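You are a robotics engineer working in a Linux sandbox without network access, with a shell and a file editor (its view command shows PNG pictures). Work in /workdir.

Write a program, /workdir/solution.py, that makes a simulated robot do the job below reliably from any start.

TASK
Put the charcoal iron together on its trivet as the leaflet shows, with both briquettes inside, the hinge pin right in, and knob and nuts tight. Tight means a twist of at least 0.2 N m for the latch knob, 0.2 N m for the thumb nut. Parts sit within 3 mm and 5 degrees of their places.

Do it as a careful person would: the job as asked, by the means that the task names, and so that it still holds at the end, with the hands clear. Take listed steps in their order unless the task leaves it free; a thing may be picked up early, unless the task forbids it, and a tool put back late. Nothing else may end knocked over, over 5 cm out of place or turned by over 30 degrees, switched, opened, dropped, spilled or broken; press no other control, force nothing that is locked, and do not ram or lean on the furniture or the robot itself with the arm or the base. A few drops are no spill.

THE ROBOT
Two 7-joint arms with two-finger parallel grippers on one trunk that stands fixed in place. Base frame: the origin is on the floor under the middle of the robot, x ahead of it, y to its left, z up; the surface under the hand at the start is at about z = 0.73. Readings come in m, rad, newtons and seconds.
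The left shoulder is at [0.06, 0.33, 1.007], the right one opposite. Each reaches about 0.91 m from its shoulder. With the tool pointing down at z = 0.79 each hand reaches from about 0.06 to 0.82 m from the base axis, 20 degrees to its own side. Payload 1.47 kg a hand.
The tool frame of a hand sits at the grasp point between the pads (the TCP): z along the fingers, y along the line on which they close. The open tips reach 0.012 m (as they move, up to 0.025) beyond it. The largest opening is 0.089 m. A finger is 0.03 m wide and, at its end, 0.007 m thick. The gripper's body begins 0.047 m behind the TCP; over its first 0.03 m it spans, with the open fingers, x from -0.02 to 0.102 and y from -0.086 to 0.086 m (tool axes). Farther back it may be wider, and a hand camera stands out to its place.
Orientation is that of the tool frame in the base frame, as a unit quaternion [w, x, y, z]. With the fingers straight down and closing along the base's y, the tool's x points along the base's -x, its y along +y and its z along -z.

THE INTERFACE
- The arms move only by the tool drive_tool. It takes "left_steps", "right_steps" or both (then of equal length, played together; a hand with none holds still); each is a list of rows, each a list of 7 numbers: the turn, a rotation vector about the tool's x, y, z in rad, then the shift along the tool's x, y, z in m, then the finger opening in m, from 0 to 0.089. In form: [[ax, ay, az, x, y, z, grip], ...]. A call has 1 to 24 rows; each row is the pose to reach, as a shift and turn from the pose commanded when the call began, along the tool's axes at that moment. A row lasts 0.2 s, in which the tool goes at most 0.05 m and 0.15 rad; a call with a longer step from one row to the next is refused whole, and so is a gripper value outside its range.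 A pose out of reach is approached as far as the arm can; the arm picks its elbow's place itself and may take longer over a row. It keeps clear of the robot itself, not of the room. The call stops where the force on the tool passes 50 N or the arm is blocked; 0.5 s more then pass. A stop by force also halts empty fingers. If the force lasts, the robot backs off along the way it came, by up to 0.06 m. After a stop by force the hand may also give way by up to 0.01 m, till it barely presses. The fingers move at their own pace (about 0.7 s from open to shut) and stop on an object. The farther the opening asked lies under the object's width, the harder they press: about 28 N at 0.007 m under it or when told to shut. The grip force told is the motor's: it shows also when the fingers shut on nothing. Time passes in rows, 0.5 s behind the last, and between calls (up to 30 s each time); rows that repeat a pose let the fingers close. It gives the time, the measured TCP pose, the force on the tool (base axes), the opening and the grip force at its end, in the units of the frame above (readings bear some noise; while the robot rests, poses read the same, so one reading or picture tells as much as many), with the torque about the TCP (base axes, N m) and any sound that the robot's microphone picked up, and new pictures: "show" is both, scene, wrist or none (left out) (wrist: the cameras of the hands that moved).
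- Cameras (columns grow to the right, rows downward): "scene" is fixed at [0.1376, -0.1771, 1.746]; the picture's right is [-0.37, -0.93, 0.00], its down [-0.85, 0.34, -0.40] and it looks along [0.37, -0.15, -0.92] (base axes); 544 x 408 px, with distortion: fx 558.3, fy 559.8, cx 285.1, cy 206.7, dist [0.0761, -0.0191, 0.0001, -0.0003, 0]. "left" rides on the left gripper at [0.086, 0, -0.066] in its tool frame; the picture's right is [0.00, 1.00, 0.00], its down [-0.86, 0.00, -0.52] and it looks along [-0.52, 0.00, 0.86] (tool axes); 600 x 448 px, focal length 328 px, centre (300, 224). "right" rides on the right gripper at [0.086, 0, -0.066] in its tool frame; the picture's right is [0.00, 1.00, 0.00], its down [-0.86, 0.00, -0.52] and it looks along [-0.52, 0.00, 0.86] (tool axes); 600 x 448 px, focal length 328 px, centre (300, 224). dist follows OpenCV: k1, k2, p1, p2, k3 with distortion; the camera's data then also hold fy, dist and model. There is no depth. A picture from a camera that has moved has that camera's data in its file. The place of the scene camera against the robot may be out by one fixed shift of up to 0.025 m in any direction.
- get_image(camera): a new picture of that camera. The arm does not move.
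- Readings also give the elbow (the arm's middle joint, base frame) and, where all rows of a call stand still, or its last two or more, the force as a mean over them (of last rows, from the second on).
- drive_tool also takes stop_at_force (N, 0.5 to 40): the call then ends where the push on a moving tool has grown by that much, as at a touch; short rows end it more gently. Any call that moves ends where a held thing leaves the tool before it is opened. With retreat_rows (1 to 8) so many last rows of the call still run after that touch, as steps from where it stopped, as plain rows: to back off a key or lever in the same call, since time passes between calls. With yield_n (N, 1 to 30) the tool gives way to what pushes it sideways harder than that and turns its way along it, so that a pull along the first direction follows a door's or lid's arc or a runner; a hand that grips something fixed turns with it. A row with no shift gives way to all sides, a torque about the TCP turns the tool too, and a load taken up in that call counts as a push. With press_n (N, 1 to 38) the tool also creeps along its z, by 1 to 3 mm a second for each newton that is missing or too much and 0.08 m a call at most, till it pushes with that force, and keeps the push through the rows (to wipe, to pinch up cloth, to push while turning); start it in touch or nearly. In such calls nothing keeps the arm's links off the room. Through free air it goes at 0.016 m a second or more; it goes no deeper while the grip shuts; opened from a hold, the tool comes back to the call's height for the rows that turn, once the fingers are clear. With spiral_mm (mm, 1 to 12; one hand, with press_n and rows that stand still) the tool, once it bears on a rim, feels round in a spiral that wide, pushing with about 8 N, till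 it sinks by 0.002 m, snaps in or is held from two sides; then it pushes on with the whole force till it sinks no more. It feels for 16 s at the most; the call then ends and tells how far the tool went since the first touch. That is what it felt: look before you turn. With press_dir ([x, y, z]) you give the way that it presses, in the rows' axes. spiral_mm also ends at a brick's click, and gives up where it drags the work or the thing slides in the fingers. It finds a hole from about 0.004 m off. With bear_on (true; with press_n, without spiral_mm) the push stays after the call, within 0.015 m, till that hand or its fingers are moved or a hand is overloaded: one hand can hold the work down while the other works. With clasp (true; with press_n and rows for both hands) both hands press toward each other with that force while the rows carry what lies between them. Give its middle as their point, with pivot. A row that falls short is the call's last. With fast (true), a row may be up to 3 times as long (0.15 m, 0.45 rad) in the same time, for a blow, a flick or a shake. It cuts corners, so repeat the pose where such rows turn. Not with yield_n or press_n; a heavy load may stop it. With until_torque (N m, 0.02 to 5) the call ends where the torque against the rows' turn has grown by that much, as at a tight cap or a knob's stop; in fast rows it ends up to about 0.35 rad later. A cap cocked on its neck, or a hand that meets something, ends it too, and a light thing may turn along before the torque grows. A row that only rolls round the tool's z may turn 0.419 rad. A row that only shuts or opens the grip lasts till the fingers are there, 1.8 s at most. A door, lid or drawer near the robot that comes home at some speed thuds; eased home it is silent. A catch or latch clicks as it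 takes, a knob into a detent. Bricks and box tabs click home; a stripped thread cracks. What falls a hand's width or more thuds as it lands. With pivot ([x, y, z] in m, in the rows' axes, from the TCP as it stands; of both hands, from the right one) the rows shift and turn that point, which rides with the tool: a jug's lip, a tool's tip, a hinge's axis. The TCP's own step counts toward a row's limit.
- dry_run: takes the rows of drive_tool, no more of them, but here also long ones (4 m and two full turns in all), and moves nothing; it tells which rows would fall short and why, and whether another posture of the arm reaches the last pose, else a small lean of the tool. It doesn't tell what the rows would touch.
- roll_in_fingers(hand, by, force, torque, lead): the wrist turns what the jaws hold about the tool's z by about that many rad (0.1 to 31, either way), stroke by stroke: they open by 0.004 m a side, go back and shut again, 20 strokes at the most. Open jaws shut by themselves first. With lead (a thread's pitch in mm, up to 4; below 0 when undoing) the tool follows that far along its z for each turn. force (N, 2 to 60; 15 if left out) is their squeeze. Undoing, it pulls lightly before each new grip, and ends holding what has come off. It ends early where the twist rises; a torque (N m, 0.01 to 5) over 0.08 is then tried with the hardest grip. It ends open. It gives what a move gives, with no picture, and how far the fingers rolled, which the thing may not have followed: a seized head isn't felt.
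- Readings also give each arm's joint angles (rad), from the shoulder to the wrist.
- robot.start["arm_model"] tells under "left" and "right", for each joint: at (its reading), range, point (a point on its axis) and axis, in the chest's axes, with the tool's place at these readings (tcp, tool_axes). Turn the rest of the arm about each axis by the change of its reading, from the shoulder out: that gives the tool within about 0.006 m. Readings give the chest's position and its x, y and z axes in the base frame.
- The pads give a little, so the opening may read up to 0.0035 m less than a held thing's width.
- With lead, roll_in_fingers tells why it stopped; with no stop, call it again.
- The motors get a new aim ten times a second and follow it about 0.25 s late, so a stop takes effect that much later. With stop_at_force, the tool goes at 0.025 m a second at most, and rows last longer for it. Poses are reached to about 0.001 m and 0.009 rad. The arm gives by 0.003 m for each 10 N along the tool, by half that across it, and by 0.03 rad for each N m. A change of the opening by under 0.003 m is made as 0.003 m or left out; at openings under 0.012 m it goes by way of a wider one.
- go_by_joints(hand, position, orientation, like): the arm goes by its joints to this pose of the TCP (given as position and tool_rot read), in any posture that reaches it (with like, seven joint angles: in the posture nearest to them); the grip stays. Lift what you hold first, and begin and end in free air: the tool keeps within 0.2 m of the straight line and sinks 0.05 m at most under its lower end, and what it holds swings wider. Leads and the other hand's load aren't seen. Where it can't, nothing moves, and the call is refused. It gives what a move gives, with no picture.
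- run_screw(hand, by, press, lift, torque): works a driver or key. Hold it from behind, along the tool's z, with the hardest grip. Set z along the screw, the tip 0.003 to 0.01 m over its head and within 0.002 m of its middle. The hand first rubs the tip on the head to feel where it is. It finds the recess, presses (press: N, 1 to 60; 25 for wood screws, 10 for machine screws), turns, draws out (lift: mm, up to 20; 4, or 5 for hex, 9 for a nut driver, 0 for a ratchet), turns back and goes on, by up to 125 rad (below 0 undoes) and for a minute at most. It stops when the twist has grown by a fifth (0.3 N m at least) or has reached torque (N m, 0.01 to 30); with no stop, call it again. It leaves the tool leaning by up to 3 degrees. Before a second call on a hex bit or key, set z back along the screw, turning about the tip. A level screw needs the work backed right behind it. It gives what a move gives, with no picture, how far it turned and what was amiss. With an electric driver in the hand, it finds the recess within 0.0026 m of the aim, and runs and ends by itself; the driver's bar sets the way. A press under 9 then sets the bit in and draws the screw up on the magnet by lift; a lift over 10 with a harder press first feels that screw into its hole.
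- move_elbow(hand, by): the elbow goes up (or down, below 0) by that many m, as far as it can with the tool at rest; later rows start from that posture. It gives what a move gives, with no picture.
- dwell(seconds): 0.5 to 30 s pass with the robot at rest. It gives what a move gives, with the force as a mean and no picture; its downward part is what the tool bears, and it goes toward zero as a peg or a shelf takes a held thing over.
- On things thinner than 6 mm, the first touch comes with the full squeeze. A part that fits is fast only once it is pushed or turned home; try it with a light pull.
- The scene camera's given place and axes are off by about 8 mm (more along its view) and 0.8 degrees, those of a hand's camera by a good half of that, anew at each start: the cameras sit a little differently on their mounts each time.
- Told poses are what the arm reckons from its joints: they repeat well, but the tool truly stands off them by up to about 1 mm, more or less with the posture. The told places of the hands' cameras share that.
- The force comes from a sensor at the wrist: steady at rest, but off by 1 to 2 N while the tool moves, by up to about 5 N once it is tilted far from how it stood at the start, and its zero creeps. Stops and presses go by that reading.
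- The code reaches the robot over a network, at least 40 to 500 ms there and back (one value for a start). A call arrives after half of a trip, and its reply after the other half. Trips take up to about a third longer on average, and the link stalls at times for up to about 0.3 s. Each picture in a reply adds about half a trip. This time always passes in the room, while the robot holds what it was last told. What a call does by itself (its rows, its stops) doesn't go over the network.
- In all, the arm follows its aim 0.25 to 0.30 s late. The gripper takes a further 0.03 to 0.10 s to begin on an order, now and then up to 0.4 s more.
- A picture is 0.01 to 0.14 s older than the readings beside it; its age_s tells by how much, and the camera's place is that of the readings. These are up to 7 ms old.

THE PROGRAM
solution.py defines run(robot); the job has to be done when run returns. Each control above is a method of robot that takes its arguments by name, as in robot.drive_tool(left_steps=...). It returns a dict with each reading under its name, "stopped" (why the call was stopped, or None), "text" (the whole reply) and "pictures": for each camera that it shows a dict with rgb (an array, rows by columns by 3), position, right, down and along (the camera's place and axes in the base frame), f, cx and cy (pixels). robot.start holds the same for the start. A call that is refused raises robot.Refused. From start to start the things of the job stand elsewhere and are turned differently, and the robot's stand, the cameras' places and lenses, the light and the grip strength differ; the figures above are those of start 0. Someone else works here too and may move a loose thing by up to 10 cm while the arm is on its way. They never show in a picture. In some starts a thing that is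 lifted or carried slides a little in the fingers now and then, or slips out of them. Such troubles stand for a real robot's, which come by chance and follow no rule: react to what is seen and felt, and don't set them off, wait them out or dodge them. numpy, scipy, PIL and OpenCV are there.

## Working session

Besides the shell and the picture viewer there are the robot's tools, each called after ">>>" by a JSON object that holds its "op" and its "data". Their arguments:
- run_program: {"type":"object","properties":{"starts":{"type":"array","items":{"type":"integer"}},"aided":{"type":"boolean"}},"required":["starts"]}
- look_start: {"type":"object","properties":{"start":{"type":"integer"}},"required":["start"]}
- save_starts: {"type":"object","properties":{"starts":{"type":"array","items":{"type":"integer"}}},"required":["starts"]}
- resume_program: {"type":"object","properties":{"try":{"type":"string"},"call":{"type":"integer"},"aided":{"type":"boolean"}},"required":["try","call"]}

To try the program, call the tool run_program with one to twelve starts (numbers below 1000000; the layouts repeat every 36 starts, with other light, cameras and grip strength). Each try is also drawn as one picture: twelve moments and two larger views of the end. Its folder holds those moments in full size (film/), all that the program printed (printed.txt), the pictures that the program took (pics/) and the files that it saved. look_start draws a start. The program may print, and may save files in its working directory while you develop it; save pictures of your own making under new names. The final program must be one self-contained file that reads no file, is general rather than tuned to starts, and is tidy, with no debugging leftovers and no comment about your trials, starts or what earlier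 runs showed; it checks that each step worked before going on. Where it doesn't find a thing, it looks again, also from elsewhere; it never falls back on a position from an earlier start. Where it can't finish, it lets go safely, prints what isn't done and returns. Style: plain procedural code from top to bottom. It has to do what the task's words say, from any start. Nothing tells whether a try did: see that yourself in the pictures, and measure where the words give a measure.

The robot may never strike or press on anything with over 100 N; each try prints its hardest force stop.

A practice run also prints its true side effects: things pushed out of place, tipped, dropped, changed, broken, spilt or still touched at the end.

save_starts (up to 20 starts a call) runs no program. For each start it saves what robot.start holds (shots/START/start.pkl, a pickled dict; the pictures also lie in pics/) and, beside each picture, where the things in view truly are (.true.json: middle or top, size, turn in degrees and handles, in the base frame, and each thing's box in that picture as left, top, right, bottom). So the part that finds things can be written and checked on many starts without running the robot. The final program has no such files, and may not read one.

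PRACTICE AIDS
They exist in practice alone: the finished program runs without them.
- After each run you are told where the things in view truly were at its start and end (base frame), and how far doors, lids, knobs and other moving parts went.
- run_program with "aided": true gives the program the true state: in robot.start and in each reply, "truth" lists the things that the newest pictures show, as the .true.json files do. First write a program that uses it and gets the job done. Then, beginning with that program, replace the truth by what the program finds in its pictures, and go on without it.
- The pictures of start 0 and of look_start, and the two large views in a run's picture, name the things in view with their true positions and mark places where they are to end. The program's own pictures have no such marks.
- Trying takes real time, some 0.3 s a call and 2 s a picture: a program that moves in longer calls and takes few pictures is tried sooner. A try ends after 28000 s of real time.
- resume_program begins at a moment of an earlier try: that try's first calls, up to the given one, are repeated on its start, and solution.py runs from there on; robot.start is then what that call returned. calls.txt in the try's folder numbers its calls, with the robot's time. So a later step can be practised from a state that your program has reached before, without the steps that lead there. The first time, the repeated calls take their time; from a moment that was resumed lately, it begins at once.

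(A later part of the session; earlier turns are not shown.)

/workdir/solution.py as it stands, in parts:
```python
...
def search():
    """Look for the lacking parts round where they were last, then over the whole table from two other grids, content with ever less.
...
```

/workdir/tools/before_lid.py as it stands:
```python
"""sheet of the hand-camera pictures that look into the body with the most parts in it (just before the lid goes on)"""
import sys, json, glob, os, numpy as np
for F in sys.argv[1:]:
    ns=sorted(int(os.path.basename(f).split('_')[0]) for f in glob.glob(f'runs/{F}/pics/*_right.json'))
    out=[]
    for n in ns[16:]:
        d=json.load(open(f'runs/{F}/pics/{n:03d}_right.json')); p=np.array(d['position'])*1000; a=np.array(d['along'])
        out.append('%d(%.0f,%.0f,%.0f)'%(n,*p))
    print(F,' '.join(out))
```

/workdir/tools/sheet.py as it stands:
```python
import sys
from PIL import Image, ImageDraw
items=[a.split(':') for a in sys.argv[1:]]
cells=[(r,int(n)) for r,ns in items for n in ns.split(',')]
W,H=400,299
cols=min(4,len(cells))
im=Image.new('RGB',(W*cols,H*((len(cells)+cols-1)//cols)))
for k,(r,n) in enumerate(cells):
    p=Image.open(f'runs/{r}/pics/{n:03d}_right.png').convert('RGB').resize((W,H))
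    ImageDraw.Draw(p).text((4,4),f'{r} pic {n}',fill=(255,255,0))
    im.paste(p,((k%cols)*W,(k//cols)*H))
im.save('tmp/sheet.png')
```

View /workdir/tmp/sheet.png

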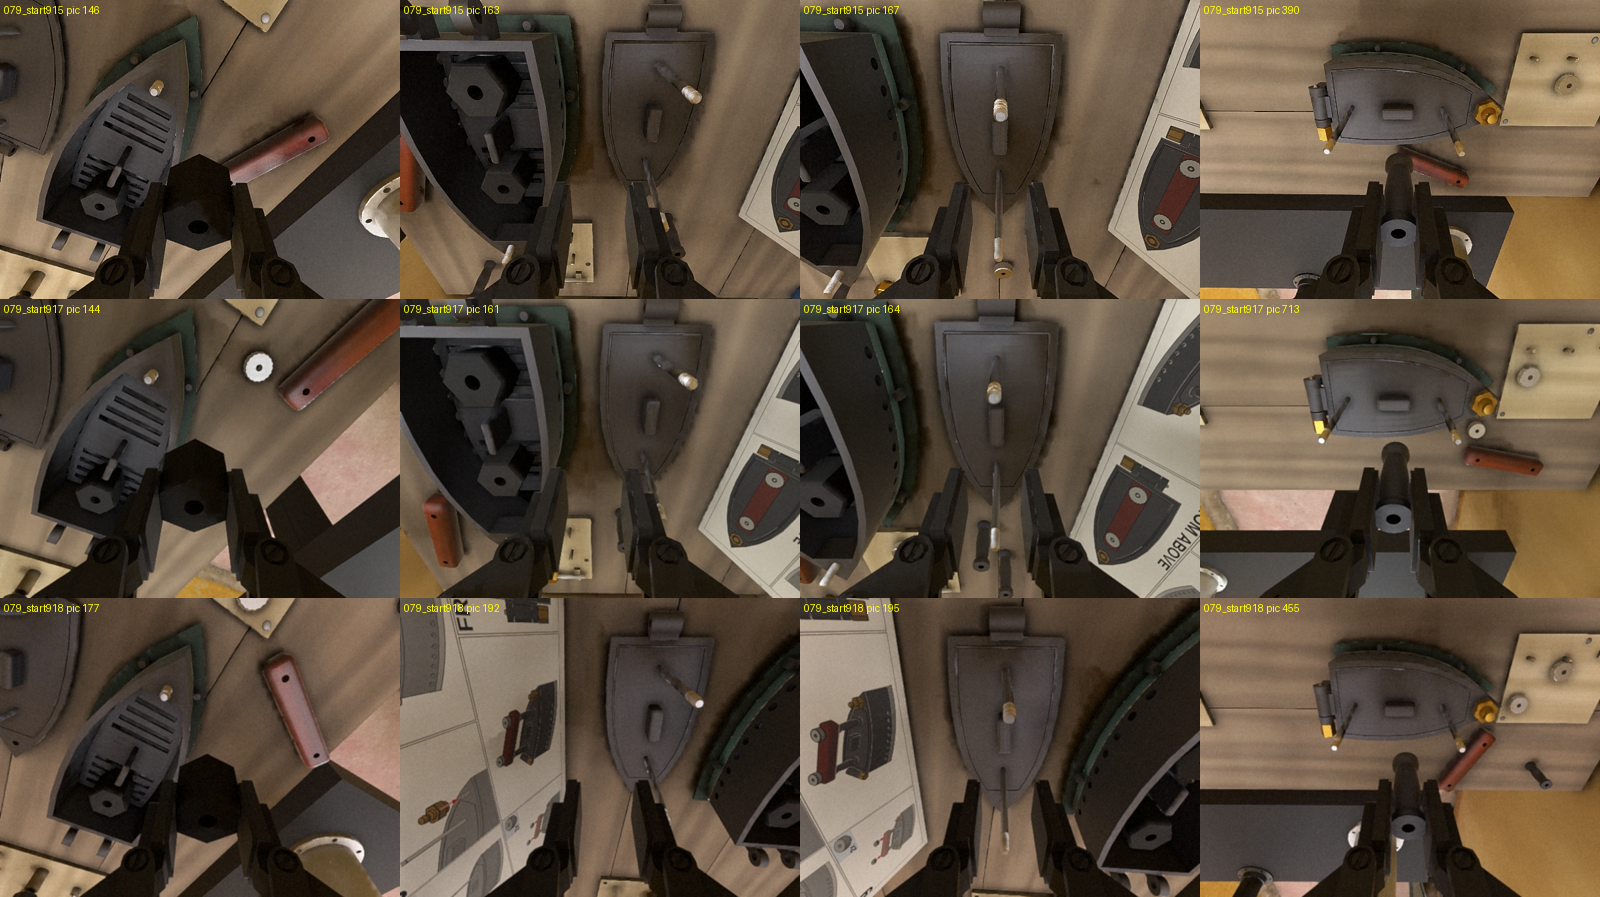

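View /workdir/runs/079_start918/film.png

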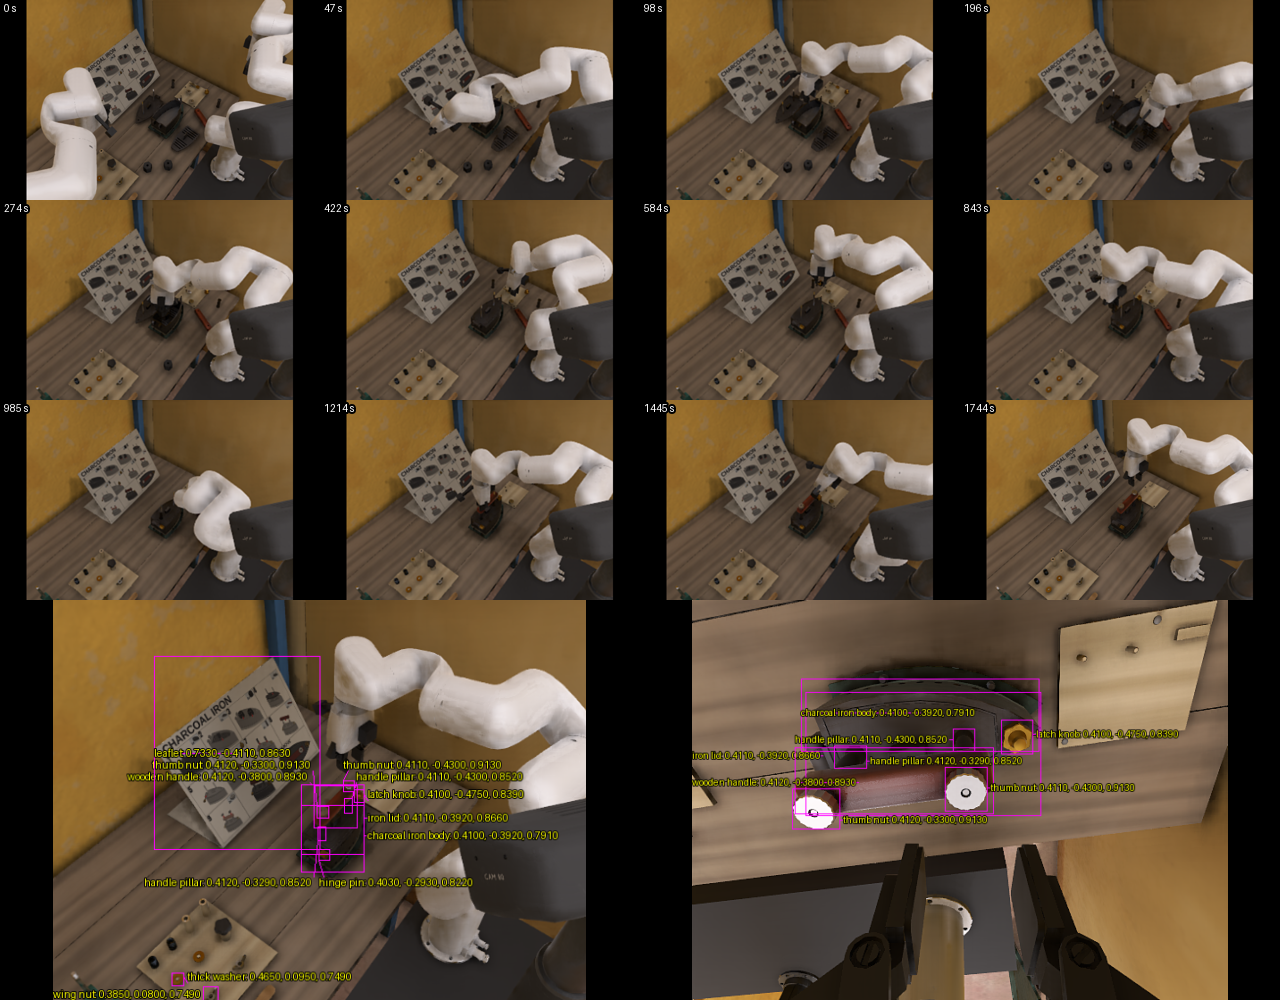

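```bash
cd /workdir && python3 tools/before_lid.py 079_start918 | tr ' ' '\n' | awk -F'[(,)]' '$1>520' | tr '\n' ' ' | fold -w 230
```

```text
521(471,-642,1069) 523(471,-590,1068) 525(421,-592,1050) 527(420,-540,1050) 529(471,-540,1069) 532(326,-556,1003) 537(274,-564,917) 539(261,-606,889) 544(254,-637,886) 561(435,-77,969) 563(460,-119,945) 565(460,-120,895) 570(461,-
119,874) 572(498,-375,1058) 574(497,-485,1059) 577(497,-431,1055) 588(376,-493,940) 590(352,-538,916) 592(352,-538,866) 597(352,-537,846) 599(356,-464,1029) 601(465,-467,1029) 604(412,-466,1027) 622(520,-556,944) 624(520,-607,919)
 626(521,-606,870) 631(520,-607,850) 634(504,-282,1024) 636(410,-227,1024) 639(456,-254,1018) 706(444,-63,944) 708(430,-158,1055) 710(516,-158,1068) 712(516,-118,1068) 715(429,-118,1056) 717(430,-78,1055) 719(516,-78,1068) 721(281
,4,959) 724(421,-158,1051) 726(472,-158,1069) 728(470,-118,1069) 730(421,-118,1051) 732(421,-78,1051) 734(472,-78,1068) 738(422,-597,1051) 741(476,-598,1069) 743(562,-598,1069) 745(562,-448,1069) 747(476,-447,1068) 749(421,-448,10
52) 751(421,-298,1050) 753(476,-297,1069) 755(562,-298,1069) 757(561,-148,1068) 759(476,-148,1069) 761(421,-147,1052) 765(471,-610,946) 768(428,-635,922) 770(427,-634,871) 772(421,-638,1051) 774(471,-639,1069) 777(471,-558,1069) 7
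79(421,-559,1050) 781(422,-479,1050) 783(471,-479,1069) 785(492,-590,945) 787(500,-639,920) 789(499,-640,870) 794(499,-640,849) 797(503,-384,1024) 799(407,-328,1024) 802(456,-354,1019) 
```

```bash
cd /workdir && python3 tools/sheet.py 079_start918:455,532,622,624,636,706,721,738,765,768,770,785
```

```text
(no output)
```

View /workdir/tmp/sheet.png

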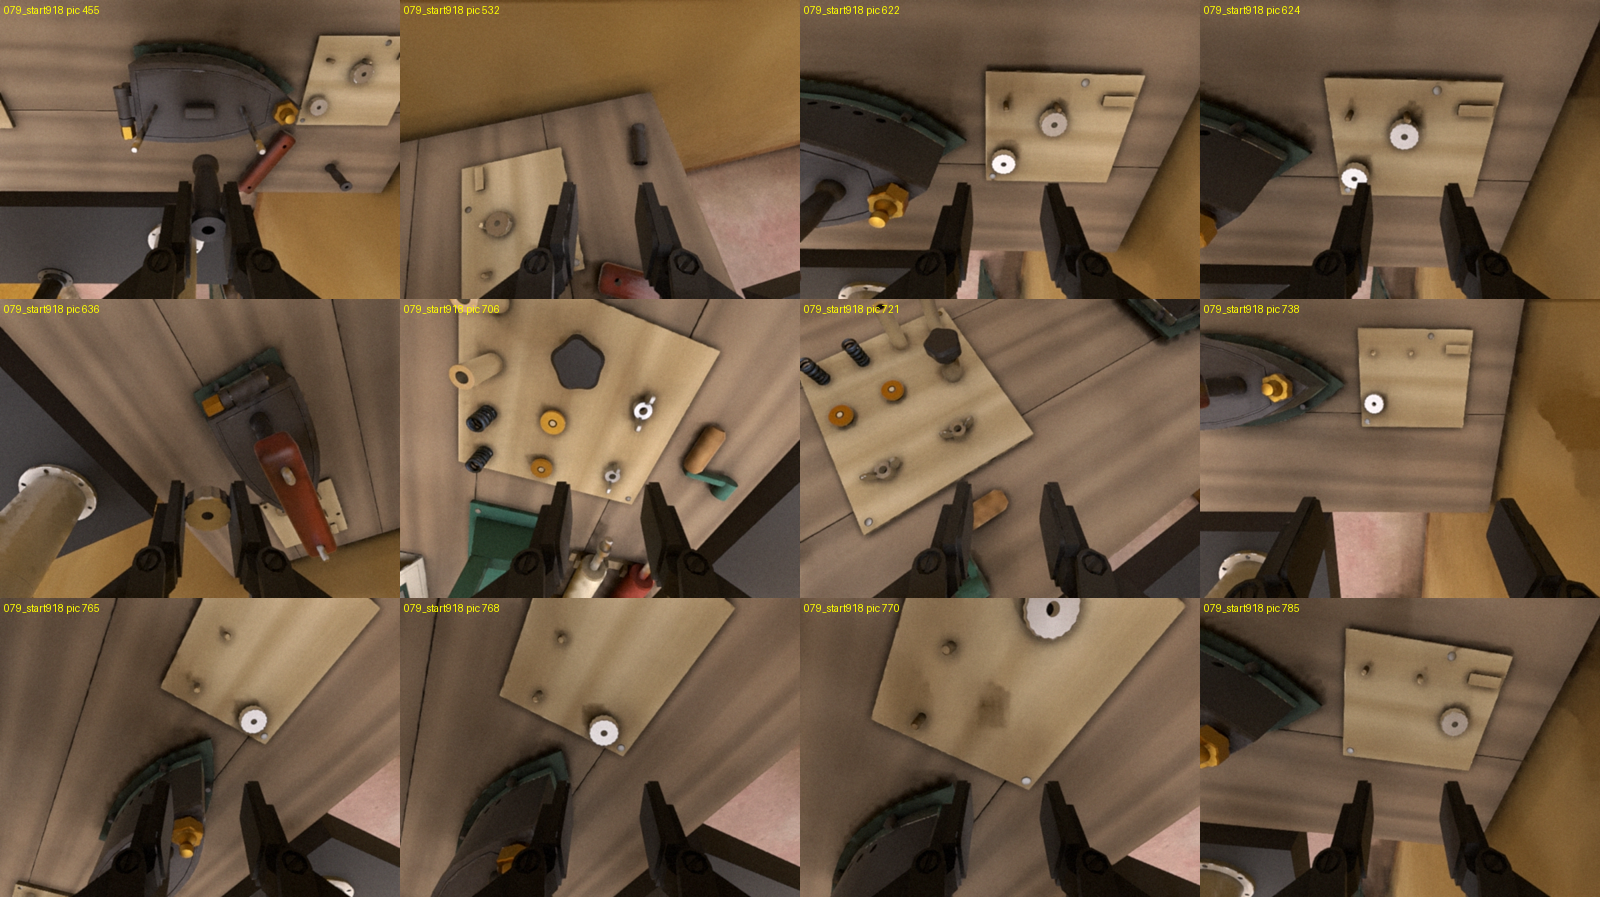

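```bash
cd /workdir && md5sum solution.py runs/078_start909/solution.py runs/079_start1069/solution.py && python3 - <<'EOF'
import ast,re
s=open('solution.py').read(); t=ast.parse(s)
names=[n.id for n in ast.walk(t) if isinstance(n,ast.Name) and isinstance(n.ctx,ast.Load)]
defs=[n.name for n in t.body if isinstance(n,(ast.FunctionDef,ast.ClassDef))]+[x.id for n in t.body if isinstance(n,ast.Assign) for g in n.targets for x in ast.walk(g) if isinstance(x,ast.Name)]
print('unused:',[d for d in defs if d not in names and d!='run'])
print('imports:',[ast.unparse(n) for n in t.body if isinstance(n,(ast.Import,ast.ImportFrom))])
print('leftovers:',[l for l in s.splitlines() if re.search(r'open\(|pickle|truth|imwrite|TODO|debug|trial|start \d|run \d',l)])
print('prints:',[l.strip() for l in s.splitlines() if 'print(' in l])
EOF
```

```text
03df64f4b6cc1072840f63fcf81cf9fc  solution.py
03df64f4b6cc1072840f63fcf81cf9fc  runs/078_start909/solution.py
03df64f4b6cc1072840f63fcf81cf9fc  runs/079_start1069/solution.py
unused: []
imports: ['import functools', 'import itertools', 'import cv2', 'import numpy as np', 'from scipy.spatial.transform import Rotation']
leftovers: []
prints: ["print(f'looking round: {setback}')", 'print(f"{step[\'name\']}: {setback}")', "print(f'withdrawing the hand: {setback}')", 'print(trouble)', "print('not done: ' + ', '.join(step['name'] for step in left) if left else 'done')"]
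```

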